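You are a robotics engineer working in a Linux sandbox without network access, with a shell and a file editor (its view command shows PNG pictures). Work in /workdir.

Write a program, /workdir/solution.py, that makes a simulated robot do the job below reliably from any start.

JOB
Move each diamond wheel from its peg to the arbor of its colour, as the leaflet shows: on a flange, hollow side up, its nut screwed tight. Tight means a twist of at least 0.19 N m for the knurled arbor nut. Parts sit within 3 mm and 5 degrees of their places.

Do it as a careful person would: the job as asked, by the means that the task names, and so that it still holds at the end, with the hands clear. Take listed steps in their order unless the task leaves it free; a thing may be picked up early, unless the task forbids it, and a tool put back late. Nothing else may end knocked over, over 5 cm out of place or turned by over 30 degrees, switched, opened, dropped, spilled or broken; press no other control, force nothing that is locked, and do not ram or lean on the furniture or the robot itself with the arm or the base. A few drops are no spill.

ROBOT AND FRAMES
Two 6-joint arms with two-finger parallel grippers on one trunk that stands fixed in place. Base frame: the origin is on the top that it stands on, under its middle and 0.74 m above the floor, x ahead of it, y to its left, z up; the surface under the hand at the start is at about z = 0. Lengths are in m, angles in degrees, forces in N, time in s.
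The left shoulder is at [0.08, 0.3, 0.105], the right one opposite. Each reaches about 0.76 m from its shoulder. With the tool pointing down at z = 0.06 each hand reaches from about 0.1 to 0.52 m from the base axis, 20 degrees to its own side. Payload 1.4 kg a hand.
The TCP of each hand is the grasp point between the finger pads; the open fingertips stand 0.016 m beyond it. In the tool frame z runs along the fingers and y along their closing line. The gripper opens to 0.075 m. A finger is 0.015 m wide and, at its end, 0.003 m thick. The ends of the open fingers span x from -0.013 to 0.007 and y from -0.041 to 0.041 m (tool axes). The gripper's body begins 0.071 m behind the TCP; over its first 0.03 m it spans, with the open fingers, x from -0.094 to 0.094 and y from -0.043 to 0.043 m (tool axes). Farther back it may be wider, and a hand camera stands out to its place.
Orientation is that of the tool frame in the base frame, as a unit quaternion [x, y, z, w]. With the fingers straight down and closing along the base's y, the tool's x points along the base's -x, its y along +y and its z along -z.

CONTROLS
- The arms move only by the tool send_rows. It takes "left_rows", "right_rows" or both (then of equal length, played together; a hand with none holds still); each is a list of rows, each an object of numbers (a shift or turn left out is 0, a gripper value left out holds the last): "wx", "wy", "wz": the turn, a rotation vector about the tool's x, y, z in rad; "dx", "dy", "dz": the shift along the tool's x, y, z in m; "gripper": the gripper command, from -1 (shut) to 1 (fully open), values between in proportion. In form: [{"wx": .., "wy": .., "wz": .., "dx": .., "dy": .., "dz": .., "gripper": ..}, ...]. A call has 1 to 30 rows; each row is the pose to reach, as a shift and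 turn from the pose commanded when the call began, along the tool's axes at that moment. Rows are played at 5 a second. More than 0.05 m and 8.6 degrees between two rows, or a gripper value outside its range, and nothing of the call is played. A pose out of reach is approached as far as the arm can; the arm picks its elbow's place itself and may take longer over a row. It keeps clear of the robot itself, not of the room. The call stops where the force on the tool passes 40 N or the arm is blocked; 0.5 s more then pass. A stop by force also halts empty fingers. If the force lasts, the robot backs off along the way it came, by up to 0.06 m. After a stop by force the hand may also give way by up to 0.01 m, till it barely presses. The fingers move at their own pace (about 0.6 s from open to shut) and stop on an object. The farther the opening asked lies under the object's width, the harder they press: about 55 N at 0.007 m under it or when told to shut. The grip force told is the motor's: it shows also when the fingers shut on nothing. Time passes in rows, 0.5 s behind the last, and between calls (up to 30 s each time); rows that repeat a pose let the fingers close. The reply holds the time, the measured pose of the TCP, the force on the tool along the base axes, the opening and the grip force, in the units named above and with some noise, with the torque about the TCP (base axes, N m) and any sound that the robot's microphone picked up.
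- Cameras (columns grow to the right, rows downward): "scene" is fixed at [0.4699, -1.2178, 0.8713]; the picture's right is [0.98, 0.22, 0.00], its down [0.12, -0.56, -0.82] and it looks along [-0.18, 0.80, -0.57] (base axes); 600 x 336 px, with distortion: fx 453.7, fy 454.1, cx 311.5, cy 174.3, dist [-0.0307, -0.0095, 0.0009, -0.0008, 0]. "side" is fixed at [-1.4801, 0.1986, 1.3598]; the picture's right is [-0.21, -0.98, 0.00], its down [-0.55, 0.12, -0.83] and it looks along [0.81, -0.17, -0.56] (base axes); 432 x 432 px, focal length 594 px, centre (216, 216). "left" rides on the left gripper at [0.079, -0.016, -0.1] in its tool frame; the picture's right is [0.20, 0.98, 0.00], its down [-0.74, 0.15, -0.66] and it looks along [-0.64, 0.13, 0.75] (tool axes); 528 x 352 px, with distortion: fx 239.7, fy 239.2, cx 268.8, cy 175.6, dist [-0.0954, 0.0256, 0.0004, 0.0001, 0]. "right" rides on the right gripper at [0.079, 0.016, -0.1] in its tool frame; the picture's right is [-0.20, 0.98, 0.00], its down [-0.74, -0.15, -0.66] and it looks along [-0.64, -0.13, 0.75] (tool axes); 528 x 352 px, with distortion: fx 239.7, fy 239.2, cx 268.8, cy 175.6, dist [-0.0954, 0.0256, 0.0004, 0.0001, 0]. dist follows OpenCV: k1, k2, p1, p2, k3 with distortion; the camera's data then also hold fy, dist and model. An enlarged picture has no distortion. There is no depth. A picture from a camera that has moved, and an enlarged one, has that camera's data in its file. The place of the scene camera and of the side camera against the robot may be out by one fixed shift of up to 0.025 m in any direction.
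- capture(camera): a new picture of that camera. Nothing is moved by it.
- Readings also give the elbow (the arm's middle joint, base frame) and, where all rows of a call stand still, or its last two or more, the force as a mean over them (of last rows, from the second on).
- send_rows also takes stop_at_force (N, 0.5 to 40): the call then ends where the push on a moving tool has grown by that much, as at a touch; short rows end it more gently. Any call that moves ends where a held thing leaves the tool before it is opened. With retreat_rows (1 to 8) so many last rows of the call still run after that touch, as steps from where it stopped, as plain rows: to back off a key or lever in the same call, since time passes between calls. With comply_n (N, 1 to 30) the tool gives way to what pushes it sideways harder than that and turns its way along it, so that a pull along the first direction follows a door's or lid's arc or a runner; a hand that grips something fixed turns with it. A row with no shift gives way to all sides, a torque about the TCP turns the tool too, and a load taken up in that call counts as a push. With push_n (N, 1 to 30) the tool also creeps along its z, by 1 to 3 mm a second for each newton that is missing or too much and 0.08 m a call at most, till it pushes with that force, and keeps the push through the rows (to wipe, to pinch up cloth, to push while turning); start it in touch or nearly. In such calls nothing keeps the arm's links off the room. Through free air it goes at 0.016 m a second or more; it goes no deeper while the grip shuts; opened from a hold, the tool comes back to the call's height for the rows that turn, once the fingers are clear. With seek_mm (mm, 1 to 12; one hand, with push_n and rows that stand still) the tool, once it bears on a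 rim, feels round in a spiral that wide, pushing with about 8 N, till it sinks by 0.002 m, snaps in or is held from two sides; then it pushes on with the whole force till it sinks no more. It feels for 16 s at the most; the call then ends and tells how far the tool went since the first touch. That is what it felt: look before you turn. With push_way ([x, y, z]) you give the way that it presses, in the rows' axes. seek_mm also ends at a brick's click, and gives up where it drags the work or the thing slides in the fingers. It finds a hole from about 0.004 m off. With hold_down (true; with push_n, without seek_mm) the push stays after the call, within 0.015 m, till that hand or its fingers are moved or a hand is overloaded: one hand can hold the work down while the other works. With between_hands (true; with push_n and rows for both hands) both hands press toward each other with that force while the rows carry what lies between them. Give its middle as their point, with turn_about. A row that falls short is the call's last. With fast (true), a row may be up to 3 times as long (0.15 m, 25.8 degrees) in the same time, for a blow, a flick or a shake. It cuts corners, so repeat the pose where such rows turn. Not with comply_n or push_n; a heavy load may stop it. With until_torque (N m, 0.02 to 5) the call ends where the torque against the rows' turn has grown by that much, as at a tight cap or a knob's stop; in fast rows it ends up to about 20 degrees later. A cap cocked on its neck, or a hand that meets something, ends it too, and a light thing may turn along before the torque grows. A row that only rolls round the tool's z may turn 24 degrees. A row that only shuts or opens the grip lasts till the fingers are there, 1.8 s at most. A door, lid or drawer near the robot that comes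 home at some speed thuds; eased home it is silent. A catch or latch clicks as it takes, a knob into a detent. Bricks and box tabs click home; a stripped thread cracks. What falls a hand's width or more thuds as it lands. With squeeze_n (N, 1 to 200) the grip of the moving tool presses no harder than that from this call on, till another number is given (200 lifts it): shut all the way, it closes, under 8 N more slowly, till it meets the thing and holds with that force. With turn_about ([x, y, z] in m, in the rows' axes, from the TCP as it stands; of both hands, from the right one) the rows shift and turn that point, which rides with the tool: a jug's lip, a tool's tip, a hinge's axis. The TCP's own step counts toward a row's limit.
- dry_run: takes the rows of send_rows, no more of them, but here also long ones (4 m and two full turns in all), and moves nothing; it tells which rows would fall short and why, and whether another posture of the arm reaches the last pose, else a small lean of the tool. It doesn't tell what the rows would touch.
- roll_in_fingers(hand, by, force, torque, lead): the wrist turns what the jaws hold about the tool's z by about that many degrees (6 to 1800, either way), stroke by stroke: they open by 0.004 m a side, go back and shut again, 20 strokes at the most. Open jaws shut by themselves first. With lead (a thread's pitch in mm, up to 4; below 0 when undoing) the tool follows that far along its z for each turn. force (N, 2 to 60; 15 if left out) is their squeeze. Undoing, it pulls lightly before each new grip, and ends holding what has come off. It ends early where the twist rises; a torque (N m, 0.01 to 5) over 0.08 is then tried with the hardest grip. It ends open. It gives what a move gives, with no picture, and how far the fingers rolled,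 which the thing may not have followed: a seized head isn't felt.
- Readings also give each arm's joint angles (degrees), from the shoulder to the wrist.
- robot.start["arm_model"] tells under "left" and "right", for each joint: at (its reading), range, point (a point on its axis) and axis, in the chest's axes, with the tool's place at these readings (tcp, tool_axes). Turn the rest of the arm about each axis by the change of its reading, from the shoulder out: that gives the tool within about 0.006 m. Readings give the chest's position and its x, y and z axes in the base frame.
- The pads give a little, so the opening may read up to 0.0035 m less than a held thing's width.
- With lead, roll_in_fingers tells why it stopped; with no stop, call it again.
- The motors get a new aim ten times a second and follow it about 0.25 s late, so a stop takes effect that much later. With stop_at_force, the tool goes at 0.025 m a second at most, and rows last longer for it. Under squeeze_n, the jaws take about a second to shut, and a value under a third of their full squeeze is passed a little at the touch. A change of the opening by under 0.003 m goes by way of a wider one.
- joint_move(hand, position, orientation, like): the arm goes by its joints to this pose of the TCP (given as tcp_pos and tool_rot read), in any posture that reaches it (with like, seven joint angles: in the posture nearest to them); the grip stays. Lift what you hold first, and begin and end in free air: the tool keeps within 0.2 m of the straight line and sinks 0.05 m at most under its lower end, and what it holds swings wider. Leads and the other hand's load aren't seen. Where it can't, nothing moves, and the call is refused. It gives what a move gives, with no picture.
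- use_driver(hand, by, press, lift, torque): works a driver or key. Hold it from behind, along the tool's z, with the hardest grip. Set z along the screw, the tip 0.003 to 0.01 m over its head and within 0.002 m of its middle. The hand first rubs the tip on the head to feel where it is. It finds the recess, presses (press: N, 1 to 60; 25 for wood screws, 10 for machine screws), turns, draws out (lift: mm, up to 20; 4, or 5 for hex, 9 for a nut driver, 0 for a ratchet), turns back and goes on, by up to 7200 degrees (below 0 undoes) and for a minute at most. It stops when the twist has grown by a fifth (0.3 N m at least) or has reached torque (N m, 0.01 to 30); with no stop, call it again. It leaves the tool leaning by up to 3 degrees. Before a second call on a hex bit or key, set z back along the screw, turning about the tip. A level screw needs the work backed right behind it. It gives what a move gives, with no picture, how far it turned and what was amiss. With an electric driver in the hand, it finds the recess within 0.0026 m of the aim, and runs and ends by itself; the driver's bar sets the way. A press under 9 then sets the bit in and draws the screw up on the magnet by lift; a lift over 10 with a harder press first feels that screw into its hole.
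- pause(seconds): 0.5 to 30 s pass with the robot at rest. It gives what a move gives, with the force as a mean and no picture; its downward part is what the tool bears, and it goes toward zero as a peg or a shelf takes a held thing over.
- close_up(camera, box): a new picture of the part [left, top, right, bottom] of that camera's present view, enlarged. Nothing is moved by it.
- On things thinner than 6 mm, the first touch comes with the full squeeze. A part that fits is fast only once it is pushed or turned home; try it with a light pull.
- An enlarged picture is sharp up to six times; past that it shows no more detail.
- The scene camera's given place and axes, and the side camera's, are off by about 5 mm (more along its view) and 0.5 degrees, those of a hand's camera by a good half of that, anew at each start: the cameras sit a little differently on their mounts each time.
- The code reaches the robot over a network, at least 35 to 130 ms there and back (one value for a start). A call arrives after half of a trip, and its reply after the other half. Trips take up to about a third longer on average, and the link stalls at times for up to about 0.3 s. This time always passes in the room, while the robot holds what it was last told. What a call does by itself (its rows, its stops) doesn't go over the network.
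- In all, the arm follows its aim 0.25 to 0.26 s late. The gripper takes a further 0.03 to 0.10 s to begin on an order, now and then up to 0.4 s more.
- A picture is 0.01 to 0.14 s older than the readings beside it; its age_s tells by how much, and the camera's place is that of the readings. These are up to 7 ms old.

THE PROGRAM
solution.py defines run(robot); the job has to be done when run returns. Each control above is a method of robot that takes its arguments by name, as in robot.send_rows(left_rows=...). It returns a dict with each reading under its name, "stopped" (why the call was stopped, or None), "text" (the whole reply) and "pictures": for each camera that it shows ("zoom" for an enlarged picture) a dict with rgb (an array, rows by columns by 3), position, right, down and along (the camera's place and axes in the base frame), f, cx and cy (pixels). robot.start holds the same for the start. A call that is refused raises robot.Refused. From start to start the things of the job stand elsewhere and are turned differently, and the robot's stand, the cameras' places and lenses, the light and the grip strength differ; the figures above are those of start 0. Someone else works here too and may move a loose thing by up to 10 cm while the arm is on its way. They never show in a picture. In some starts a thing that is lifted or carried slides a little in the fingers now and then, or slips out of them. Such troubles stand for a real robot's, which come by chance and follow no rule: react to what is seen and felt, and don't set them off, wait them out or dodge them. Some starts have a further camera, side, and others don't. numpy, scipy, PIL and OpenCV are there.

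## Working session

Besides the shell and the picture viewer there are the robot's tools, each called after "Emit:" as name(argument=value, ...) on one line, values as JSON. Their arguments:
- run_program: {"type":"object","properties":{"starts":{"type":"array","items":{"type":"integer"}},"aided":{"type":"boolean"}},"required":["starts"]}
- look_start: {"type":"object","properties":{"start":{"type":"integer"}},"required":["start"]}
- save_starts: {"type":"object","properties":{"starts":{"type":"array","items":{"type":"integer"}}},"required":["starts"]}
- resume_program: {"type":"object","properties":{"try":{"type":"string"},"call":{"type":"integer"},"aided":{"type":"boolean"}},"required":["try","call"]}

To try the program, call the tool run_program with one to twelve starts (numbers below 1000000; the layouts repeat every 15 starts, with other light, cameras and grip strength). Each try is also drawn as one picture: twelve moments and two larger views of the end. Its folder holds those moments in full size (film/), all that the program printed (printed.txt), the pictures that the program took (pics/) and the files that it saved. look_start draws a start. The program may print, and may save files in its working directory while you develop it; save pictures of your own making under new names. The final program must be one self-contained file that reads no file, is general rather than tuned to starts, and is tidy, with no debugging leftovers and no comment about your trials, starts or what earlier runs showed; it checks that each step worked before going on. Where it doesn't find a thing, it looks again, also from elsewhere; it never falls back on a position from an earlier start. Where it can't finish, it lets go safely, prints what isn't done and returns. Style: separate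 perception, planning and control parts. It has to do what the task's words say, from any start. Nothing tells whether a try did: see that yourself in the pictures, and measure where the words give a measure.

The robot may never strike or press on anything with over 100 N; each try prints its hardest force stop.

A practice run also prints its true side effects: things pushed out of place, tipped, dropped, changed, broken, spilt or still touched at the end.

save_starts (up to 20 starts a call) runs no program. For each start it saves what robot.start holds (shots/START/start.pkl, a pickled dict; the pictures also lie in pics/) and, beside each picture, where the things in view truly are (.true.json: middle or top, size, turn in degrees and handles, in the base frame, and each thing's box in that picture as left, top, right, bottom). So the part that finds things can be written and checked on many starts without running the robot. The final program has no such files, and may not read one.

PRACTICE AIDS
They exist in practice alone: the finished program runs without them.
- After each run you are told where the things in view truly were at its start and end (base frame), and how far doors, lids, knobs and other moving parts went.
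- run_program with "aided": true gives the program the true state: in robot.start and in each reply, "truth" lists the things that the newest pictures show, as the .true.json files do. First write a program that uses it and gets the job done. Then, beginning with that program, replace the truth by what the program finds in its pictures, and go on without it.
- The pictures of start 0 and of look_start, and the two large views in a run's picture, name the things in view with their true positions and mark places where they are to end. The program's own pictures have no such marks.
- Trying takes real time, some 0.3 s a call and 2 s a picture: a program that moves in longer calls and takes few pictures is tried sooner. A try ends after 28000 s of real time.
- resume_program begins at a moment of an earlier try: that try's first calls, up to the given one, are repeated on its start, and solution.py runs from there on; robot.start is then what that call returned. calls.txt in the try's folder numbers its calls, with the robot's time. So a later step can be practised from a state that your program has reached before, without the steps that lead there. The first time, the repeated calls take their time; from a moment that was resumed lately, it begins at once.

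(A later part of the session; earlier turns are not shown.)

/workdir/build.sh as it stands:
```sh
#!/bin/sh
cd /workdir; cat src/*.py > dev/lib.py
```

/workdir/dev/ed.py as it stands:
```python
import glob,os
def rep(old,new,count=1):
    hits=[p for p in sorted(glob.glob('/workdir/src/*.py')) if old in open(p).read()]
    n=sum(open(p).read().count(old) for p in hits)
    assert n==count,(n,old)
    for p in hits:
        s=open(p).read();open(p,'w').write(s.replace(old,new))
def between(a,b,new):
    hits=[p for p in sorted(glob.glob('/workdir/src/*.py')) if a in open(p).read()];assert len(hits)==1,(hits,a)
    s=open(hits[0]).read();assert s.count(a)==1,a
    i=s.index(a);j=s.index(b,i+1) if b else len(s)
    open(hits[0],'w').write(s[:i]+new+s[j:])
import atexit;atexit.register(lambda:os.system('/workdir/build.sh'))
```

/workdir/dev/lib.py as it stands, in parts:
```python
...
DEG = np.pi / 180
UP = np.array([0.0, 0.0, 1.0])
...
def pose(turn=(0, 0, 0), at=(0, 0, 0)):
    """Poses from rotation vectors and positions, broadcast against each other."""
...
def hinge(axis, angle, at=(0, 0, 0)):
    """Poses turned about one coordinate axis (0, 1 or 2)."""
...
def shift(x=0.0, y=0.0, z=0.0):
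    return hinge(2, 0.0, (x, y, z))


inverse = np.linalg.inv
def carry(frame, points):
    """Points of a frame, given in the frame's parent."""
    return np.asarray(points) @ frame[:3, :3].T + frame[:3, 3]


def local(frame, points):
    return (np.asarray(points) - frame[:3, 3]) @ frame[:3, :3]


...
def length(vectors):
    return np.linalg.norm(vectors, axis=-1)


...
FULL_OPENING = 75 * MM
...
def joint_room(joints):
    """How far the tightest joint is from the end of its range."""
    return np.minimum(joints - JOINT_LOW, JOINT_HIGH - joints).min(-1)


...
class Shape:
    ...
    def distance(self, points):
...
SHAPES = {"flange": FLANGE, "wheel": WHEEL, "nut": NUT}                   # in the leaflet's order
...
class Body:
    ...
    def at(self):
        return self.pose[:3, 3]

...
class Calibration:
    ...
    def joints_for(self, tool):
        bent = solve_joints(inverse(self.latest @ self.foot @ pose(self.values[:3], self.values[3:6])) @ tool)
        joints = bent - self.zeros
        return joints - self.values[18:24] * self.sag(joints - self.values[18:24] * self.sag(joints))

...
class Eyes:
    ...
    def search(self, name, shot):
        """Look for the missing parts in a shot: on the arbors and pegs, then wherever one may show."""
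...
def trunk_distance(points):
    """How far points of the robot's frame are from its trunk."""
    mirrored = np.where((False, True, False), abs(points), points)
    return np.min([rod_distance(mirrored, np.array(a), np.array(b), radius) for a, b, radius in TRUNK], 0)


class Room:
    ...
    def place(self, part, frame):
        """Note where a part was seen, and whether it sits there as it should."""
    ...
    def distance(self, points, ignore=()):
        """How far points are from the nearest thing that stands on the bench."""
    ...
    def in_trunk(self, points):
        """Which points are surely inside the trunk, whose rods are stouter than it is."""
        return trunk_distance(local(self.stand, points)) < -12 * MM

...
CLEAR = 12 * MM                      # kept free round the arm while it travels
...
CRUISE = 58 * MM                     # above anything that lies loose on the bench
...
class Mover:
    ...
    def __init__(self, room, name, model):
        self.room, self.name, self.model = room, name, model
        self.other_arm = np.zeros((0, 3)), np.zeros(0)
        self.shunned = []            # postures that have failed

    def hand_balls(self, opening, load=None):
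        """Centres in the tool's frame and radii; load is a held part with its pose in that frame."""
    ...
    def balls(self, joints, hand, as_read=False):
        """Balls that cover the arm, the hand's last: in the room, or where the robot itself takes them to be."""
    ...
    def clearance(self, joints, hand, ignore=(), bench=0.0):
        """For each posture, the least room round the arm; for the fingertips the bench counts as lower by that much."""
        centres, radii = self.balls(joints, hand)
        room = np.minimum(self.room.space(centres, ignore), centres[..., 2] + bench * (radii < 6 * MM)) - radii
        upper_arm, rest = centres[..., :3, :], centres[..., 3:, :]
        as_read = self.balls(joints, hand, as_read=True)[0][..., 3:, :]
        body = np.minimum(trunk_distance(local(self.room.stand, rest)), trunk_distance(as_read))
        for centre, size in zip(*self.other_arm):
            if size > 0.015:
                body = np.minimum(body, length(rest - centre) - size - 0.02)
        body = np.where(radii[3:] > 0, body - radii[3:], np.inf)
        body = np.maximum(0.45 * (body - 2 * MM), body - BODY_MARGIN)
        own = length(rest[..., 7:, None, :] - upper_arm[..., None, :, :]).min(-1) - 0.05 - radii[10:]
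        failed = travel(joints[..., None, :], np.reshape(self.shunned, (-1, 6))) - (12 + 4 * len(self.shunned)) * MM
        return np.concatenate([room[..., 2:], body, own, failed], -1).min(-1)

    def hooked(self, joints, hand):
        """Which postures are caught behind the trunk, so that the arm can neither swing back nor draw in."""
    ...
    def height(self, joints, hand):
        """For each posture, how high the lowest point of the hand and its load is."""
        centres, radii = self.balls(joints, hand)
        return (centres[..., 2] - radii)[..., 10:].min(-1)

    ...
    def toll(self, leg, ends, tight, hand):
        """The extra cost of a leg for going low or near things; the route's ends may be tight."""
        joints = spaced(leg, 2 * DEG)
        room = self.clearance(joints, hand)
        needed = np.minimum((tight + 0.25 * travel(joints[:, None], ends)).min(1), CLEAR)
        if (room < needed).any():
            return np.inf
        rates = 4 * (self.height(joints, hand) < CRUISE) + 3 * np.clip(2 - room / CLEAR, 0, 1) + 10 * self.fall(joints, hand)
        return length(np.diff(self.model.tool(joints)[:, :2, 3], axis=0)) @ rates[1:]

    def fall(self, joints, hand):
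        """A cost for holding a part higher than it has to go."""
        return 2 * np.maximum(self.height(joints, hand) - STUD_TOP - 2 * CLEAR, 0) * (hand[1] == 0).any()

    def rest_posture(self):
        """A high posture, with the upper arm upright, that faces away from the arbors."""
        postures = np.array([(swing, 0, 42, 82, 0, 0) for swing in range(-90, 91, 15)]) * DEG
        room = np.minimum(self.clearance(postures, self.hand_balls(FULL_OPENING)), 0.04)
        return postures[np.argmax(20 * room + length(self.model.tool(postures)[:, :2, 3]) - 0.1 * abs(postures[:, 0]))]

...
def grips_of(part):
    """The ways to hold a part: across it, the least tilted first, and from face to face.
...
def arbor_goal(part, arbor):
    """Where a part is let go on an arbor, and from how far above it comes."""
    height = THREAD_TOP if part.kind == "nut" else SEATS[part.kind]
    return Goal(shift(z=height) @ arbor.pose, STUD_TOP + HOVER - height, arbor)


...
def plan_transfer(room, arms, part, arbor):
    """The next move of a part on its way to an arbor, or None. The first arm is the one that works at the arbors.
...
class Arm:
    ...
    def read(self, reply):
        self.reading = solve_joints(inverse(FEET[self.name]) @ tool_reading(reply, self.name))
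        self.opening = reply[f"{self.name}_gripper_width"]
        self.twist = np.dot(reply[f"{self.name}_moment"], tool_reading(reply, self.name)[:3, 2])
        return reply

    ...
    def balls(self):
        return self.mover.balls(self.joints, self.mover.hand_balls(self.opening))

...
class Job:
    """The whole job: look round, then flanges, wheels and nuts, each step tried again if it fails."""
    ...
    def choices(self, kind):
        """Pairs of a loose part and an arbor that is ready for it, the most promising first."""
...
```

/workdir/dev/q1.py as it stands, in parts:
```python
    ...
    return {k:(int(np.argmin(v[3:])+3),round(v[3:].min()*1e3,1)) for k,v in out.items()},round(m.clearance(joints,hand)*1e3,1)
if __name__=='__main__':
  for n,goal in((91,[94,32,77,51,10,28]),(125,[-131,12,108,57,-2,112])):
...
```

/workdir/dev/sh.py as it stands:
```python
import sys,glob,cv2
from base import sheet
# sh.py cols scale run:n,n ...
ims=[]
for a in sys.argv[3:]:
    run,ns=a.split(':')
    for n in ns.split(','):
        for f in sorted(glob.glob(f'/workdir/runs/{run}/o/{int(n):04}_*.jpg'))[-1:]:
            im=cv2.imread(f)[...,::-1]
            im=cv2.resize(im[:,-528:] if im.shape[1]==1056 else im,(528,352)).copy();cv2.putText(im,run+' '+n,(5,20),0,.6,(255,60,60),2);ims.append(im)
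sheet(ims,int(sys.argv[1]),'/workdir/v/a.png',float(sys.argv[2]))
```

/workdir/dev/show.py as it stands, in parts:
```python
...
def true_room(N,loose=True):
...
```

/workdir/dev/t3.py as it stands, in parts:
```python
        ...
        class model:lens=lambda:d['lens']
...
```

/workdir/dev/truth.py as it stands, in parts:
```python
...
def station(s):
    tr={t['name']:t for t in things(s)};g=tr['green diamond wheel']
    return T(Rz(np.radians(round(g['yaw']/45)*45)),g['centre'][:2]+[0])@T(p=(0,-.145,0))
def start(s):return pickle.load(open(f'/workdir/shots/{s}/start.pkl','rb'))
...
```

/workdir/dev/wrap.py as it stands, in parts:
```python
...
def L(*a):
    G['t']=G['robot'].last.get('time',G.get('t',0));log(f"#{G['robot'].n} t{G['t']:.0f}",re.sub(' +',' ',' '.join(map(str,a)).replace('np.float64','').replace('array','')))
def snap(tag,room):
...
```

Emit:
run_program(starts=[60,62,64,67,69,70,72,73])

```text
start 60: the program ran to its end; ended at 844 s after 440 calls; force stops 0; side effects: none; picture: runs/021_start60/film.png
truly, at the start (base frame, m): backing flange middle [0.295, 0.209, 0.007], turned 123.0 degrees; green diamond wheel middle [0.414, -0.088, 0.038], turned -45.0 degrees; backing flange middle [0.142, -0.189, 0.007], turned 21.0 degrees; red diamond wheel middle [0.506, -0.18, 0.038], turned -45.0 degrees; backing flange middle [0.117, -0.043, 0.007], turned 101.0 degrees; blue diamond wheel middle [0.322, 0.004, 0.038], turned -45.0 degrees; knurled arbor nut middle [0.454, -0.438, 0.022], turned -40.0 degrees; knurled arbor nut middle [0.231, -0.302, 0.022], turned 4.0 degrees; knurled arbor nut middle [0.591, -0.288, 0.022], turned 117.0 degrees; clamp disc middle [0.643, -0.481, 0.013], turned -5.0 degrees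; wheel magazine leaflet middle [0.541, 0.04, 0.133], turned -46.0 degrees; grinding segment middle [0.695, -0.613, 0.049], turned 45.0 degrees; grinding segment middle [0.722, -0.586, 0.049], turned 45.0 degrees; grinding segment middle [0.75, -0.558, 0.049], turned 45.0 degrees
truly, at the end (base frame, m): backing flange middle [0.22, -0.099, 0.035], turned 107.0 degrees; green diamond wheel middle [0.219, -0.099, 0.056], turned -33.0 degrees; backing flange middle [0.403, -0.283, 0.035], turned 14.0 degrees; red diamond wheel middle [0.311, -0.191, 0.056], turned -11.0 degrees; backing flange middle [0.311, -0.191, 0.035], turned 161.0 degrees; blue diamond wheel middle [0.403, -0.283, 0.056], turned -89.0 degrees; knurled arbor nut middle [0.311, -0.191, 0.072], turned -11.0 degrees; knurled arbor nut middle [0.403, -0.283, 0.072], turned 79.0 degrees; knurled arbor nut middle [0.219, -0.099, 0.072], turned 124.0 degrees

start 62: the program ran to its end; ended at 1092 s after 526 calls; force stops 0; side effects: none; picture: runs/021_start62/film.png
truly, at the start (base frame, m): backing flange middle [0.145, -0.199, 0.007], turned 21.0 degrees; green diamond wheel middle [0.449, -0.053, 0.038], turned -45.0 degrees; backing flange middle [0.109, 0.032, 0.007], turned 135.0 degrees; red diamond wheel middle [0.541, -0.145, 0.038], turned -45.0 degrees; backing flange middle [0.061, 0.134, 0.007], turned 172.0 degrees; blue diamond wheel middle [0.357, 0.039, 0.038], turned -45.0 degrees; knurled arbor nut middle [0.379, -0.418, 0.022], turned -180.0 degrees; knurled arbor nut middle [0.231, -0.297, 0.022], turned 84.0 degrees; knurled arbor nut middle [0.616, -0.311, 0.022], turned 155.0 degrees; wheel magazine leaflet middle [0.559, 0.088, 0.133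], turned -42.0 degrees; clamp disc middle [0.679, -0.445, 0.013], turned -5.0 degrees; grinding segment middle [0.73, -0.578, 0.049], turned 45.0 degrees
truly, at the end (base frame, m): backing flange middle [0.438, -0.248, 0.035], turned 22.0 degrees; green diamond wheel middle [0.254, -0.064, 0.056], turned 17.0 degrees; backing flange middle [0.255, -0.063, 0.035], turned 108.0 degrees; red diamond wheel middle [0.346, -0.156, 0.056], turned -11.0 degrees; backing flange middle [0.346, -0.156, 0.035], turned 153.0 degrees; blue diamond wheel middle [0.438, -0.248, 0.056], turned -52.0 degrees; knurled arbor nut middle [0.346, -0.156, 0.072], turned -123.0 degrees; knurled arbor nut middle [0.438, -0.247, 0.072], turned 47.0 degrees; knurled arbor nut middle [0.255, -0.064, 0.072], turned -145.0 degrees
Setback: the right arm was stopped: stopped in row 10 (right hand): the held thing left the tool; the commanded pose is now the measured one.

start 64: the program ran to its end; ended at 973 s after 490 calls; force stops 0; side effects: none; picture: runs/021_start64/film.png
truly, at the start (base frame, m): backing flange middle [0.23, -0.236, 0.007], turned -160.0 degrees; green diamond wheel middle [0.414, -0.088, 0.038], turned -45.0 degrees; backing flange middle [0.17, 0.116, 0.007], turned -54.0 degrees; red diamond wheel middle [0.505, -0.179, 0.038], turned -45.0 degrees; backing flange middle [0.198, 0.03, 0.007], turned 3.0 degrees; blue diamond wheel middle [0.322, 0.004, 0.038], turned -45.0 degrees; knurled arbor nut middle [0.581, -0.273, 0.022], turned -133.0 degrees; knurled arbor nut middle [0.571, -0.35, 0.022], turned 53.0 degrees; knurled arbor nut middle [0.666, -0.23, 0.022], turned -82.0 degrees; wheel magazine leaflet middle [0.551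, 0.049, 0.133], turned -45.0 degrees; clamp disc middle [0.643, -0.481, 0.013], turned -5.0 degrees; grinding segment middle [0.695, -0.613, 0.049], turned 45.0 degrees; grinding segment middle [0.722, -0.586, 0.049], turned 45.0 degrees; grinding segment middle [0.75, -0.558, 0.049], turned 45.0 degrees
truly, at the end (base frame, m): backing flange middle [0.403, -0.283, 0.035], turned 133.0 degrees; green diamond wheel middle [0.22, -0.099, 0.056], turned -23.0 degrees; backing flange middle [0.219, -0.099, 0.035], turned -76.0 degrees; red diamond wheel middle [0.312, -0.191, 0.056], turned -21.0 degrees; backing flange middle [0.311, -0.191, 0.035], turned -23.0 degrees; blue diamond wheel middle [0.403, -0.283, 0.056], turned -94.0 degrees; knurled arbor nut middle [0.311, -0.191, 0.072], turned -110.0 degrees; knurled arbor nut middle [0.403, -0.283, 0.072], turned 68.0 degrees; knurled arbor nut middle [0.219, -0.099, 0.072], turned -47.0 degrees

start 67: the program ran to its end; ended at 1044 s after 517 calls; force stops 0; side effects: none; picture: runs/021_start67/film.png
truly, at the start (base frame, m): backing flange middle [0.148, 0.008, 0.007], turned -160.0 degrees; green diamond wheel middle [0.449, -0.053, 0.038], turned -45.0 degrees; backing flange middle [0.159, 0.125, 0.007], turned 158.0 degrees; red diamond wheel middle [0.541, -0.145, 0.038], turned -45.0 degrees; backing flange middle [0.308, 0.157, 0.007], turned -42.0 degrees; blue diamond wheel middle [0.357, 0.039, 0.038], turned -45.0 degrees; knurled arbor nut middle [0.73, -0.264, 0.022], turned -34.0 degrees; knurled arbor nut middle [0.351, -0.354, 0.022], turned 55.0 degrees; knurled arbor nut middle [0.586, -0.26, 0.022], turned 47.0 degrees; clamp disc middle [0.679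, -0.445, 0.013], turned -5.0 degrees; wheel magazine leaflet middle [0.592, 0.075, 0.133], turned -45.0 degrees; grinding segment middle [0.73, -0.578, 0.049], turned 45.0 degrees; grinding segment middle [0.758, -0.55, 0.049], turned 45.0 degrees
truly, at the end (base frame, m): backing flange middle [0.438, -0.247, 0.035], turned 131.0 degrees; green diamond wheel middle [0.254, -0.064, 0.056], turned -43.0 degrees; backing flange middle [0.346, -0.155, 0.035], turned 143.0 degrees; red diamond wheel middle [0.346, -0.156, 0.056], turned -102.0 degrees; backing flange middle [0.254, -0.064, 0.035], turned -117.0 degrees; blue diamond wheel middle [0.438, -0.248, 0.056], turned -97.0 degrees; knurled arbor nut middle [0.346, -0.156, 0.072], turned -26.0 degrees; knurled arbor nut middle [0.438, -0.247, 0.072], turned 70.0 degrees; knurled arbor nut middle [0.255, -0.064, 0.072], turned 83.0 degrees
Setback: the right arm was stopped: stopped in row 9 (right hand): the held thing left the tool; the commanded pose is now the measured one.
Setback: the nut did not come to rest as it should.

start 69: the program ran to its end; ended at 818 s after 419 calls; force stops 0; side effects: none; picture: runs/021_start69/film.png
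truly, at the start (base frame, m): backing flange middle [0.087, 0.545, 0.007], turned -145.0 degrees; green diamond wheel middle [0.38, 0.295, 0.038], turned -90.0 degrees; backing flange middle [0.315, 0.284, 0.007], turned -12.0 degrees; red diamond wheel middle [0.38, 0.165, 0.038], turned -90.0 degrees; backing flange middle [0.185, 0.557, 0.007], turned 33.0 degrees; blue diamond wheel middle [0.38, 0.425, 0.038], turned -90.0 degrees; knurled arbor nut middle [0.489, -0.043, 0.022], turned 13.0 degrees; knurled arbor nut middle [0.097, 0.091, 0.022], turned 101.0 degrees; knurled arbor nut middle [0.154, 0.19, 0.022], turned 159.0 degrees; grinding segment middle [0.402, -0.275, 0.049], turned 0.0 degrees; grinding segment middle [0.363, -0.275, 0.049], turned 0.0 degrees; grinding segment middle [0.324, -0.275, 0.049], turned 0.0 degrees; grinding segment middle [0.285, -0.275, 0.049], turned 0.0 degrees; segment holder middle [0.305, -0.275, 0.011], turned -90.0 degrees; wheel magazine leaflet middle [0.548, 0.345, 0.133], turned -91.0 degrees; grinding segment middle [0.246, -0.275, 0.049], turned 0.0 degrees
truly, at the end (base frame, m): backing flange middle [0.235, 0.165, 0.035], turned 96.0 degrees; green diamond wheel middle [0.235, 0.425, 0.056], turned -50.0 degrees; backing flange middle [0.235, 0.425, 0.035], turned 25.0 degrees; red diamond wheel middle [0.235, 0.296, 0.056], turned -49.0 degrees; backing flange middle [0.235, 0.295, 0.035], turned -27.0 degrees; blue diamond wheel middle [0.234, 0.165, 0.056], turned -154.0 degrees; knurled arbor nut middle [0.235, 0.295, 0.072], turned 82.0 degrees; knurled arbor nut middle [0.235, 0.425, 0.072], turned -155.0 degrees; knurled arbor nut middle [0.235, 0.165, 0.072], turned 137.0 degrees; wedge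 holder middle [0.305, -0.666, 0.009], turned -90.0 degrees

start 70: the program ran to its end; ended at 939 s after 486 calls; force stops 0; side effects: none; picture: runs/021_start70/film.png
truly, at the start (base frame, m): backing flange middle [0.11, -0.019, 0.007], turned -15.0 degrees; green diamond wheel middle [0.414, -0.088, 0.038], turned -45.0 degrees; backing flange middle [0.2, 0.182, 0.007], turned 158.0 degrees; red diamond wheel middle [0.506, -0.18, 0.038], turned -45.0 degrees; backing flange middle [0.143, -0.145, 0.007], turned -176.0 degrees; blue diamond wheel middle [0.322, 0.004, 0.038], turned -45.0 degrees; knurled arbor nut middle [0.239, -0.286, 0.022], turned -133.0 degrees; knurled arbor nut middle [0.619, -0.327, 0.022], turned -89.0 degrees; knurled arbor nut middle [0.497, -0.423, 0.022], turned -10.0 degrees; wheel magazine leaflet middle [0.572, -0.004, 0.133], turned -46.0 degrees; clamp disc middle [0.643, -0.481, 0.013], turned -5.0 degrees; grinding segment middle [0.695, -0.613, 0.049], turned 45.0 degrees; grinding segment middle [0.722, -0.586, 0.049], turned 45.0 degrees; grinding segment middle [0.75, -0.558, 0.049], turned 45.0 degrees
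truly, at the end (base frame, m): backing flange middle [0.311, -0.191, 0.035], turned -37.0 degrees; green diamond wheel middle [0.219, -0.1, 0.056], turned -26.0 degrees; backing flange middle [0.22, -0.099, 0.035], turned 136.0 degrees; red diamond wheel middle [0.311, -0.19, 0.056], turned -16.0 degrees; backing flange middle [0.403, -0.283, 0.035], turned 155.0 degrees; blue diamond wheel middle [0.403, -0.283, 0.056], turned -86.0 degrees; knurled arbor nut middle [0.403, -0.283, 0.072], turned -118.0 degrees; knurled arbor nut middle [0.219, -0.099, 0.072], turned -45.0 degrees; knurled arbor nut middle [0.311, -0.191, 0.072], turned 88.0 degrees

start 72: the program ran to its end; ended at 835 s after 431 calls; force stops 0; side effects: none; picture: runs/021_start72/film.png
truly, at the start (base frame, m): backing flange middle [0.27, 0.549, 0.007], turned -88.0 degrees; green diamond wheel middle [0.38, 0.295, 0.038], turned -90.0 degrees; backing flange middle [0.015, 0.467, 0.007], turned -52.0 degrees; red diamond wheel middle [0.38, 0.165, 0.038], turned -90.0 degrees; backing flange middle [0.517, 0.588, 0.007], turned 21.0 degrees; blue diamond wheel middle [0.38, 0.425, 0.038], turned -90.0 degrees; knurled arbor nut middle [0.322, 0.08, 0.022], turned 55.0 degrees; knurled arbor nut middle [0.482, 0.004, 0.022], turned -36.0 degrees; knurled arbor nut middle [0.308, 0.322, 0.022], turned 89.0 degrees; grinding segment middle [0.402, -0.275, 0.049], turned 0.0 degrees; grinding segment middle [0.363, -0.275, 0.049], turned 0.0 degrees; grinding segment middle [0.324, -0.275, 0.049], turned 0.0 degrees; grinding segment middle [0.285, -0.275, 0.049], turned 0.0 degrees; wheel magazine leaflet middle [0.548, 0.311, 0.133], turned -93.0 degrees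; segment holder middle [0.305, -0.275, 0.011], turned -90.0 degrees; grinding segment middle [0.246, -0.275, 0.049], turned 0.0 degrees
truly, at the end (base frame, m): backing flange middle [0.235, 0.165, 0.035], turned -177.0 degrees; green diamond wheel middle [0.235, 0.425, 0.056], turned -56.0 degrees; backing flange middle [0.235, 0.425, 0.035], turned -142.0 degrees; red diamond wheel middle [0.235, 0.295, 0.056], turned -63.0 degrees; backing flange middle [0.235, 0.295, 0.035], turned -91.0 degrees; blue diamond wheel middle [0.235, 0.165, 0.056], turned -146.0 degrees; knurled arbor nut middle [0.235, 0.165, 0.072], turned 56.0 degrees; knurled arbor nut middle [0.235, 0.295, 0.072], turned 16.0 degrees; knurled arbor nut middle [0.235, 0.425, 0.072], turned 119.0 degrees; wedge holder middle [0.305, -0.666, 0.009], turned -90.0 degrees

start 73: the program ran to its end; ended at 890 s after 470 calls; force stops 0; side effects: none; picture: runs/021_start73/film.png
truly, at the start (base frame, m): backing flange middle [0.15, 0.049, 0.007], turned -106.0 degrees; green diamond wheel middle [0.449, -0.053, 0.038], turned -45.0 degrees; backing flange middle [0.229, -0.236, 0.007], turned -172.0 degrees; red diamond wheel middle [0.54, -0.144, 0.038], turned -44.0 degrees; backing flange middle [0.264, 0.127, 0.007], turned -139.0 degrees; blue diamond wheel middle [0.357, 0.039, 0.038], turned -45.0 degrees; knurled arbor nut middle [0.427, -0.373, 0.022], turned -38.0 degrees; knurled arbor nut middle [0.518, -0.365, 0.022], turned -60.0 degrees; knurled arbor nut middle [0.634, -0.28, 0.022], turned 27.0 degrees; clamp disc middle [0.679, -0.445, 0.013], turned -5.0 degrees; wheel magazine leaflet middle [0.572, 0.087, 0.133], turned -43.0 degrees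; grinding segment middle [0.73, -0.578, 0.049], turned 45.0 degrees; grinding segment middle [0.758, -0.55, 0.049], turned 45.0 degrees
truly, at the end (base frame, m): backing flange middle [0.346, -0.156, 0.035], turned -160.0 degrees; green diamond wheel middle [0.255, -0.064, 0.056], turned -48.0 degrees; backing flange middle [0.438, -0.247, 0.035], turned -120.0 degrees; red diamond wheel middle [0.347, -0.156, 0.056], turned -109.0 degrees; backing flange middle [0.254, -0.064, 0.035], turned -155.0 degrees; blue diamond wheel middle [0.439, -0.247, 0.056], turned -100.0 degrees; knurled arbor nut middle [0.438, -0.247, 0.072], turned -22.0 degrees; knurled arbor nut middle [0.346, -0.156, 0.072], turned -112.0 degrees; knurled arbor nut middle [0.255, -0.064, 0.072], turned 72.0 degrees
```

```bash
cd /workdir && cp solution.py old/solution_021.py && cd dev && cat truth.py show.py | head -70; cat > t6.py <<'E'
"""Monte Carlo: parts moved by 5-10 cm; is there a plan?"""
import sys,time
from lib import *
import truth as TR
from show import true_room
from multiprocessing import Pool
class R:
    def pause(s,**k):return s.start
def setup(seed):
    rng=np.random.default_rng(seed);N=seed%15;kind=('flange','nut')[seed//15%2]
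    r=R();r.start=TR.start(N);room=true_room(N);job=Job(r,room);a,b=job.arms
    for x,y in((a,b),(b,a)):x.mover.other_arm=y.mover.balls(y.mover.rest_posture(),y.mover.hand_balls(FULL_OPENING))
    for k in list(SHAPES)[:list(SHAPES).index(kind)]:
        for i in range(3):
            part,arbor=job.choices(k)[0];room.place(part,arbor_goal(part,arbor).pose)
    for i in range(seed//30%3):
        part,arbor=job.choices(kind)[0];room.place(part,arbor_goal(part,arbor).pose)
    part,arbor=job.choices(kind)[0]
    for _ in range(99):
        ang=rng.uniform(0,2*np.pi);P=shift(*rng.uniform(.05,.1)*np.array((np.cos(ang),np.sin(ang),0)))@part.pose
        if room.distance(carry(P,part.shape.skin),[part]).min()>.003 and not room.in_trunk(P[:3,3]+UP*.01):break
    room.place(part,P);return job,room,part,arbor,N
def one(seed):
    job,room,part,arbor,N=setup(seed);T=time.time()
    tr=plan_transfer(room,job.arms,part,arbor)
    return (99 if tr is None else tr.pick.cost),f'{seed} L{N} {part} {np.round(part.at[:2],3)} base {np.round(local(room.stand,part.at)[:2],3)} {tr and (tr.arm.name,round(tr.pick.cost,1),round(tr.pick.grip.tilt/DEG))} {time.time()-T:.0f}s'
if __name__=='__main__':
    n=0
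    for c,o in Pool(2).imap(one,eval(sys.argv[1])):
        n+=1
        if c>float(sys.argv[2]):print(o.replace('np.float64',''),flush=True)
    print(n)
E
timeout 570 python t6.py "range(360)" 50
```

```text
from base import *
import json,glob
def things(s):
    d={}
    for f in [f for k in range(s%15,200,15) for f in glob.glob(f'/workdir/shots/{k}/pics/*.true.json')]:
        for t in json.load(open(f))['things']:
            if not any(t['name']==u['name'] and np.linalg.norm(np.subtract(t['centre'],u['centre']))<.005 for u in d.values()):d[(t['name'],tuple(t['centre']))]=t
    return list(d.values())
def station(s):
    tr={t['name']:t for t in things(s)};g=tr['green diamond wheel']
    return T(Rz(np.radians(round(g['yaw']/45)*45)),g['centre'][:2]+[0])@T(p=(0,-.145,0))
def start(s):return pickle.load(open(f'/workdir/shots/{s}/start.pkl','rb'))
def calls(run):
    f=open(sorted(glob.glob(f'/workdir/runs/{run}*/calls.pkl'),key=len)[0],'rb');out=[]
    while True:
        try:out.append(pickle.load(f))
        except (EOFError,pickle.UnpicklingError):return out
def commands(C,h):
    import lib
    cmd=None;out=[]
    for n,(k,kw,r) in enumerate(C):
        if isinstance(r,str):continue
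        if k=='joint_move' and kw['hand']==h:cmd=T(Ro.from_quat(kw['orientation']).as_matrix(),kw['position']);P=[cmd]
        elif k=='send_rows' and h+'_rows' in kw:P=[cmd@T(ex([w['wx'],w['wy'],w['wz']]),[w['dx'],w['dy'],w['dz']]) for w in kw[h+'_rows']];cmd=P[-1]
        else:continue
        out.append((n,r['time'],lib.solve_joints(inv(lib.FEET[h])@np.array(P)),lib.solve_joints(inv(lib.FEET[h])@readT(h,r)),readq(h,r),r))
    return out
from lib import *
from base import sheet
def overlay(view,camera,bodies,poses=None,scale=1,gamma=.7):
    im=(255*np.clip(view.rgb/255,0,1)**gamma).astype(np.uint8)
    if scale!=1:im=cv2.resize(im,None,fx=scale,fy=scale,interpolation=cv2.INTER_CUBIC)
    for c in cv2.findContours(view.blocked,cv2.RETR_LIST,cv2.CHAIN_APPROX_SIMPLE)[0]:cv2.polylines(im,[((c+.5)*scale).astype(np.int32)],True,(0,160,255))
    rows,o=visible_edges(camera[:3,3],bodies,[poses[b] if poses else b.pose for b in bodies],range(len(bodies)))
    X=local(camera,rows[:,:3]);X=X[view.shows(X)]
    for u in (view.project(X)+.5)*scale:cv2.rectangle(im,(int(u[0]-.5),int(u[1]-.5)),(int(u[0]+.5),int(u[1]+.5)),(255,255,0),-1)
    return im
def true_room(N,loose=True):
    import truth as TR
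    S=TR.station(N);room=Room(inverse(S));tr=TR.things(N)
    room.leaflet.pose=[inverse(S)@hinge(2,t['yaw']*DEG,t['centre'][:2]+[0]) for t in tr if 'magazine leaflet' in t['name']][0]
    for a,c in zip(room.arbors,(1,0,2)):a.colour=c
    for peg,c in zip(room.pegs,(2,1,0)):
        w=Body('wheel',WHEEL,shift(z=PEG_SEAT)@peg.pose,c,SEATED);w.seat=peg;room.parts.append(w)
    for t in tr:
        for k,sh in(('flange',FLANGE),('nut',NUT)):
            if loose and k in t['name']:room.parts.append(Body(k,sh,shift(*local(S,t['centre'])[:2]),None,LOOSE))
    return room
0 L0 flange [-0.162 -0.167] base [ 0.079 -0.194] None 2s
6 L6 flange [-0.152 -0.175] base [ 0.081 -0.207] None 2s
7 L7 flange [-0.323 -0.092] base [0.053 0.008] None 2s
24 L9 nut [ 0.038 -0.115] base [0.12  0.257] None 1s
35 L5 flange [-0.435  0.072] base [0.09  0.203] None 2s
39 L9 flange [0.053 0.005] base [0.24  0.242] None 1s
71 L11 flange [-0.378  0.131] base [0.101 0.204] None 2s
82 L7 nut [0.441 0.193] base [ 0.795 -0.331] None 0s
83 L8 nut [0.248 0.297] base [ 0.697 -0.155] None 0s
92 L2 flange [-0.155 -0.205] base [ 0.092 -0.191] None 2s
95 L5 flange [-0.305 -0.136] base [ 0.034 -0.036] None 2s
96 L6 flange [-0.169 -0.176] base [ 0.068 -0.195] None 2s
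105 L0 nut [-0.042 -0.212] base [ 0.132 -0.31 ] None 1s
114 L9 nut [ 0.097 -0.138] base [0.097 0.198] None 2s
129 L9 flange [0.066 0.05 ] base [0.285 0.229] None 1s
161 L11 flange [-0.461  0.071] base [0.    0.221] None 1s
172 L7 nut [0.394 0.279] base [ 0.822 -0.237] None 0s
173 L8 nut [0.337 0.281] base [ 0.749 -0.23 ] None 0s
186 L6 flange [-0.026 -0.221] base [ 0.137 -0.328] None 1s
188 L8 flange [-0.195 -0.173] base [ 0.051 -0.175] None 2s
204 L9 nut [ 0.017 -0.102] base [0.133 0.278] None 1s
219 L9 flange [ 0.011 -0.009] base [0.226 0.284] None 1s
224 L14 flange [-0.397  0.126] base [0.12 0.25] None 1s
263 L8 nut [0.24  0.297] base [ 0.691 -0.15 ] None 0s
276 L6 flange [-0.063 -0.207] base [ 0.121 -0.292] None 1s
294 L9 nut [ 0.059 -0.142] base [0.093 0.236] None 1s
309 L9 flange [-0.017  0.029] base [0.264 0.312] None 1s
310 L10 flange [-0.361 -0.033] base [0.033 0.042] None 2s
352 L7 nut [0.333 0.272] base [ 0.774 -0.199] None 0s
360
```

```bash
cd /workdir/dev && cat > m1.py <<'E'
import glob,re,numpy as np,truth as TR
for f in sorted(glob.glob('../runs/*/log.txt')):
    N=int(re.search(r'start(\d+)',f)[1]);S=TR.station(N);txt=open(f).read()
    if 'STEP nut' not in txt and 'STEP wheel' not in txt and 'LOSE' not in txt:continue
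    out=[]
    for m in re.finditer(r'#(\d+) t(\d+) +LOSE (flange|nut) \[([^\]]*)\] (measure|review) true-seen \[([^\]]*)\] tilt 0',txt):
        a,d=(np.array(m[i].split(),float)/1e3 for i in(4,6))
        if abs(a[2])<.003 and .02<np.linalg.norm(d)<.11:
            p,q=S[:2,:3]@a+S[:2,3],S[:2,:3]@(a+d)+S[:2,3];out.append(f't{m[2]} {m[3]} {p.round(2)}->{q.round(3)} {np.linalg.norm(d)*1e3:.0f}')
    print(f[8:-8],'L',N%15,*out[:2],end='\n' if out else '; ')
E
python m1.py | sed 's/_start/\//g'
```

```text
012/0 L 0; 014/1 L 1; 014/11 L 11; 014/12 L 12; 014/2 L 2; 014/3 L 3; 014/4 L 4; 014/7 L 7; 014/9 L 9; 016/1 L 1 t44 flange [0.1  0.04]->[0.036 0.054] 67
016/11 L 11; 016/12 L 12 t54 flange [0.01 0.47]->[-0.067  0.491] 84
016/14 L 14; 016/2 L 2; 016/4 L 4 t306 nut [ 0.57 -0.35]->[ 0.581 -0.273] 77
016/5 L 5 t40 flange [ 0.12 -0.08]->[ 0.161 -0.161] 90 t705 nut [ 0.54 -0.32]->[ 0.623 -0.328] 86
016/6 L 6; 016/7 L 7 t40 flange [0.15 0.01]->[0.214 0.052] 80
016/8 L 8; 016/9 L 9; 018/1005 L 0; 018/1006 L 1; 018/1007 L 2 t712 flange [0.06 0.14]->[0.    0.132] 60
018/1008 L 3; 018/1009 L 4; 018/1010 L 5; 018/2001 L 6 t861 nut [ 0.66 -0.31]->[ 0.623 -0.36 ] 58
018/2002 L 7; 018/2003 L 8; 018/2004 L 9; 018/2005 L 10; 018/2006 L 11; 019/1020 L 0; 019/1021 L 1 t44 flange [0.1  0.04]->[ 0.058 -0.01 ] 66
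019/1022 L 2 t44 flange [ 0.14 -0.2 ]->[ 0.089 -0.208] 55
019/1023 L 3; 019/1024 L 4; 019/1025 L 5; 019/1026 L 6; 019/1027 L 7 t723 nut [ 0.35 -0.35]->[ 0.347 -0.439] 85
019/1028 L 8; 019/1029 L 9; 019/1031 L 11; 019/1032 L 12; 020/46 L 1; 020/47 L 2; 020/48 L 3; 020/50 L 5; 020/51 L 6; 020/53 L 8; 020/56 L 11 t190 flange [0.1  0.05]->[0.136 0.111] 73
020/59 L 14 t562 nut [ 0.3  -0.25]->[ 0.244 -0.224] 57
```

```bash
cd /workdir/dev && python - <<'E'
from ed import *
rep('''        body = np.where(radii[3:] > 0, body - radii[3:], np.inf)
''','''        body = np.where(radii[3:] > 0, body - radii[3:] + self.daring, np.inf)
''')
rep('''        self.shunned = []            # postures that have failed
''','''        self.shunned = []            # postures that have failed
        self.daring = 0.0            # how much nearer than usual it may come to the robot's own body
''')
rep('''        rates = 4 * (self.height(joints, hand) < CRUISE) + 3 * np.clip(2 - room / CLEAR, 0, 1) + 10 * self.fall(joints, hand)
''','''        low, near = self.height(joints, hand) < CRUISE, np.clip(2 - room / CLEAR, 0, 1)
        rates = 4 * low + 3 * near + 10 * self.fall(joints, hand)
''')
E
cat > t7.py <<'E'
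from t6 import *
import lib
def two(seed):
    job,room,part,arbor,N=setup(seed);out=f'{seed} {part} {np.round(local(room.stand,part.at)[:2],3)}'
    for d in(.004,.008,.014,.025):
        for a in job.arms:a.mover.daring=d
        tr=plan_transfer(room,job.arms,part,arbor)
        if tr:return out+f' daring {d} {tr.arm.name} {tr.pick.cost:.1f} tilt {tr.pick.grip.tilt/DEG:.0f}'
    return out+' none'
print('\n'.join(Pool(2).map(two,[0,6,7,24,35,71,83,92,95,96,105,114,161,186,188,204,224,263,276,294,310],1)))
E
python t7.py
```

```text
0 flange [ 0.079 -0.194] none
6 flange [ 0.081 -0.207] none
7 flange [0.053 0.008] daring 0.004 right 2.2 tilt -30
24 nut [0.12  0.257] none
35 flange [0.09  0.203] none
71 flange [0.101 0.204] daring 0.004 right 2.7 tilt -30
83 nut [ 0.697 -0.155] none
92 flange [ 0.092 -0.191] daring 0.004 right 1.2 tilt -15
95 flange [ 0.034 -0.036] none
96 flange [ 0.068 -0.195] none
105 nut [ 0.132 -0.31 ] none
114 nut [0.097 0.198] daring 0.004 left 1.3 tilt -5
161 flange [0.    0.221] none
186 flange [ 0.137 -0.328] none
188 flange [ 0.051 -0.175] none
204 nut [0.133 0.278] none
224 flange [0.12 0.25] none
263 nut [ 0.691 -0.15 ] none
276 flange [ 0.121 -0.292] none
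294 nut [0.093 0.236] none
310 flange [0.033 0.042] daring 0.008 left 2.8 tilt 40
```

```bash
cd /workdir/dev && cat > t8.py <<'E'
from t6 import *
np.set_printoptions(suppress=True,linewidth=200,precision=0)
def two(seed):
    job,room,part,arbor,N=setup(seed);out=f'{seed} {part} {1e3*local(room.stand,part.at)[:2]}'
    for arm in job.arms:
        m=arm.mover;best=None
        for grip in grips_of(part):
            if abs(grip.tilt)>56*DEG:continue
            tools=part.pose@hinge(2,np.arange(0,360,7.5)*DEG)@inverse(grip.hold);J=m.model.joints_for(tools);J=J[joint_room(J)>2.5*DEG]
            if not len(J):continue
            hand=m.hand_balls(grip.width+.008);c,r=m.balls(J,hand)
            T={'room':(np.minimum(m.room.distance(c,[part]),c[...,2]+.008*(r<.006))-r)[:,3:],'trunk':(trunk_distance(local(m.room.stand,c))-r)[:,3:],
               'other':np.min([length(c-a)-s-r for a,s in zip(*m.other_arm) if s>.015],0)[:,3:],
               'own':np.pad(length(c[:,10:,None]-c[:,None,:3]).min(-1)-.05-r[10:],((0,0),(7,0)),constant_values=1)}
            v=np.min([t.min(1) for t in T.values()],0);i=v.argmax()
            if best is None or v[i]>best[0]:
                k=min(T,key=lambda k:T[k][i].min());best=(v[i],f' | {arm.name[0]} {v[i]*1e3:.0f} {k} ball{T[k][i].argmin()+3} t{grip.tilt/DEG:.0f} {J[i]/DEG} h{int(m.hooked(J[i:i+1],hand)[0])}')
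        if best:out+=best[1]
    return ' '.join(out.replace('.','').split())
print('\n'.join(Pool(2).map(two,[0,6,24,35,83,95,96,105,161,186,188,204,224,263,276,294],1)))
E
python t8.py; python sh.py 2>&1 | tail -1; ls ../runs/019_start1022/o | head -30 | tr '\n' ' '
```

```text
0 flange [ 79 -194] | r -0 own ball59 t-30 [ 69 11 131 67 -5 8] h0 | l -1 trunk ball16 t40 [-82 30 95 20 23 31] h0
6 flange [ 81 -207] | r -4 trunk ball15 t-30 [ 59 8 136 66 -7 12] h0 | l -7 trunk ball33 t-30 [ -74 41 83 43 28 -115] h0
24 nut [120 257] | l -4 room ball25 t-15 [-12 -19 145 69 5 -19] h0 | r -11 trunk ball10 t45 [ 77 46 66 35 -33 -41] h0
35 flange [ 90 203] | r 2 trunk ball12 t-30 [ 73 41 83 44 -28 113] h0 | l 2 trunk ball15 t-25 [-54 3 137 64 7 -15] h0
83 nut [ 697 -155] | r -2 room ball51 t55 [ 7 62 44 25 -31 -24] h0
95 flange [ 34 -36] | r 1 trunk ball28 t45 [ 78 -16 150 17 -36 -47] h0 | l 1 trunk ball12 t-30 [-81 49 71 85 17 -33] h0
96 flange [ 68 -195] | r -4 trunk ball12 t-40 [ 84 22 126 73 -1 1] h0 | l -4 trunk ball13 t50 [-85 24 113 -6 15 13] h0
105 nut [ 132 -310] | r -2 own ball59 t-35 [-47 1 141 71 -11 17] h0 | l -12 trunk ball40 t55 [-74 64 38 43 46 46] h0
161 flange [ 0 221] | r -4 trunk ball34 t40 [104 44 72 40 34 52] h1 | l -4 trunk ball59 t0 [-145 -30 151 59 -0 43] h0
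186 flange [ 137 -328] | r 0 own ball59 t-20 [-42 -8 144 63 -6 17] h0 | l -17 room ball59 t55 [-74 62 46 30 41 37] h0
188 flange [ 51 -175] | r 3 trunk ball48 t-25 [ 89 10 129 66 -3 5] h0 | l 2 trunk ball19 t25 [-92 34 85 36 -4 -8] h0
204 nut [133 278] | l -4 room ball43 t-10 [ 6 -25 146 68 4 -24] h0 | r -8 room ball59 t55 [ 76 41 82 7 -29 -23] h0
224 flange [120 250] | r -2 trunk ball30 t-35 [ 70 62 47 64 -35 102] h0 | l 4 trunk ball12 t-25 [ -7 -5 145 64 9 -20] h0
263 nut [ 691 -150] | r -0 room ball48 t55 [ 6 66 36 33 -37 -31] h0
276 flange [ 121 -292] | r -8 trunk ball36 t-25 [-27 -8 147 65 -7 16] h0 | l -4 trunk ball12 t-35 [ -72 69 33 64 33 -113] h0
294 nut [ 93 236] | l -18 trunk ball30 t-5 [-38 -33 149 69 3 -30] h0 | r -27 trunk ball30 t-25 [ 75 63 35 78 -25 98] h0
IndexError: list index out of range
0005_ident.jpg 0006_ident.jpg 0007_ident.jpg 0008_ident.jpg 0009_ident.jpg 0010_ident.jpg 0010_search.jpg 0012_ident.jpg 0013_ident.jpg 0014_ident.jpg 0015_ident.jpg 0015_search.jpg 0017_ident.jpg 0018_ident.jpg 0018_search.jpg 0026_search.jpg 0031_search.jpg 0036_search.jpg 0041_job.pkl 0041_search.jpg 0046_ident.jpg 0046_job.pkl 0046_measure.jpg 0048_ident.jpg 0049_ident.jpg 0050_ident.jpg 0050_search.jpg 0054_ident.jpg 0055_ident.jpg 0056_ident.jpg 
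```

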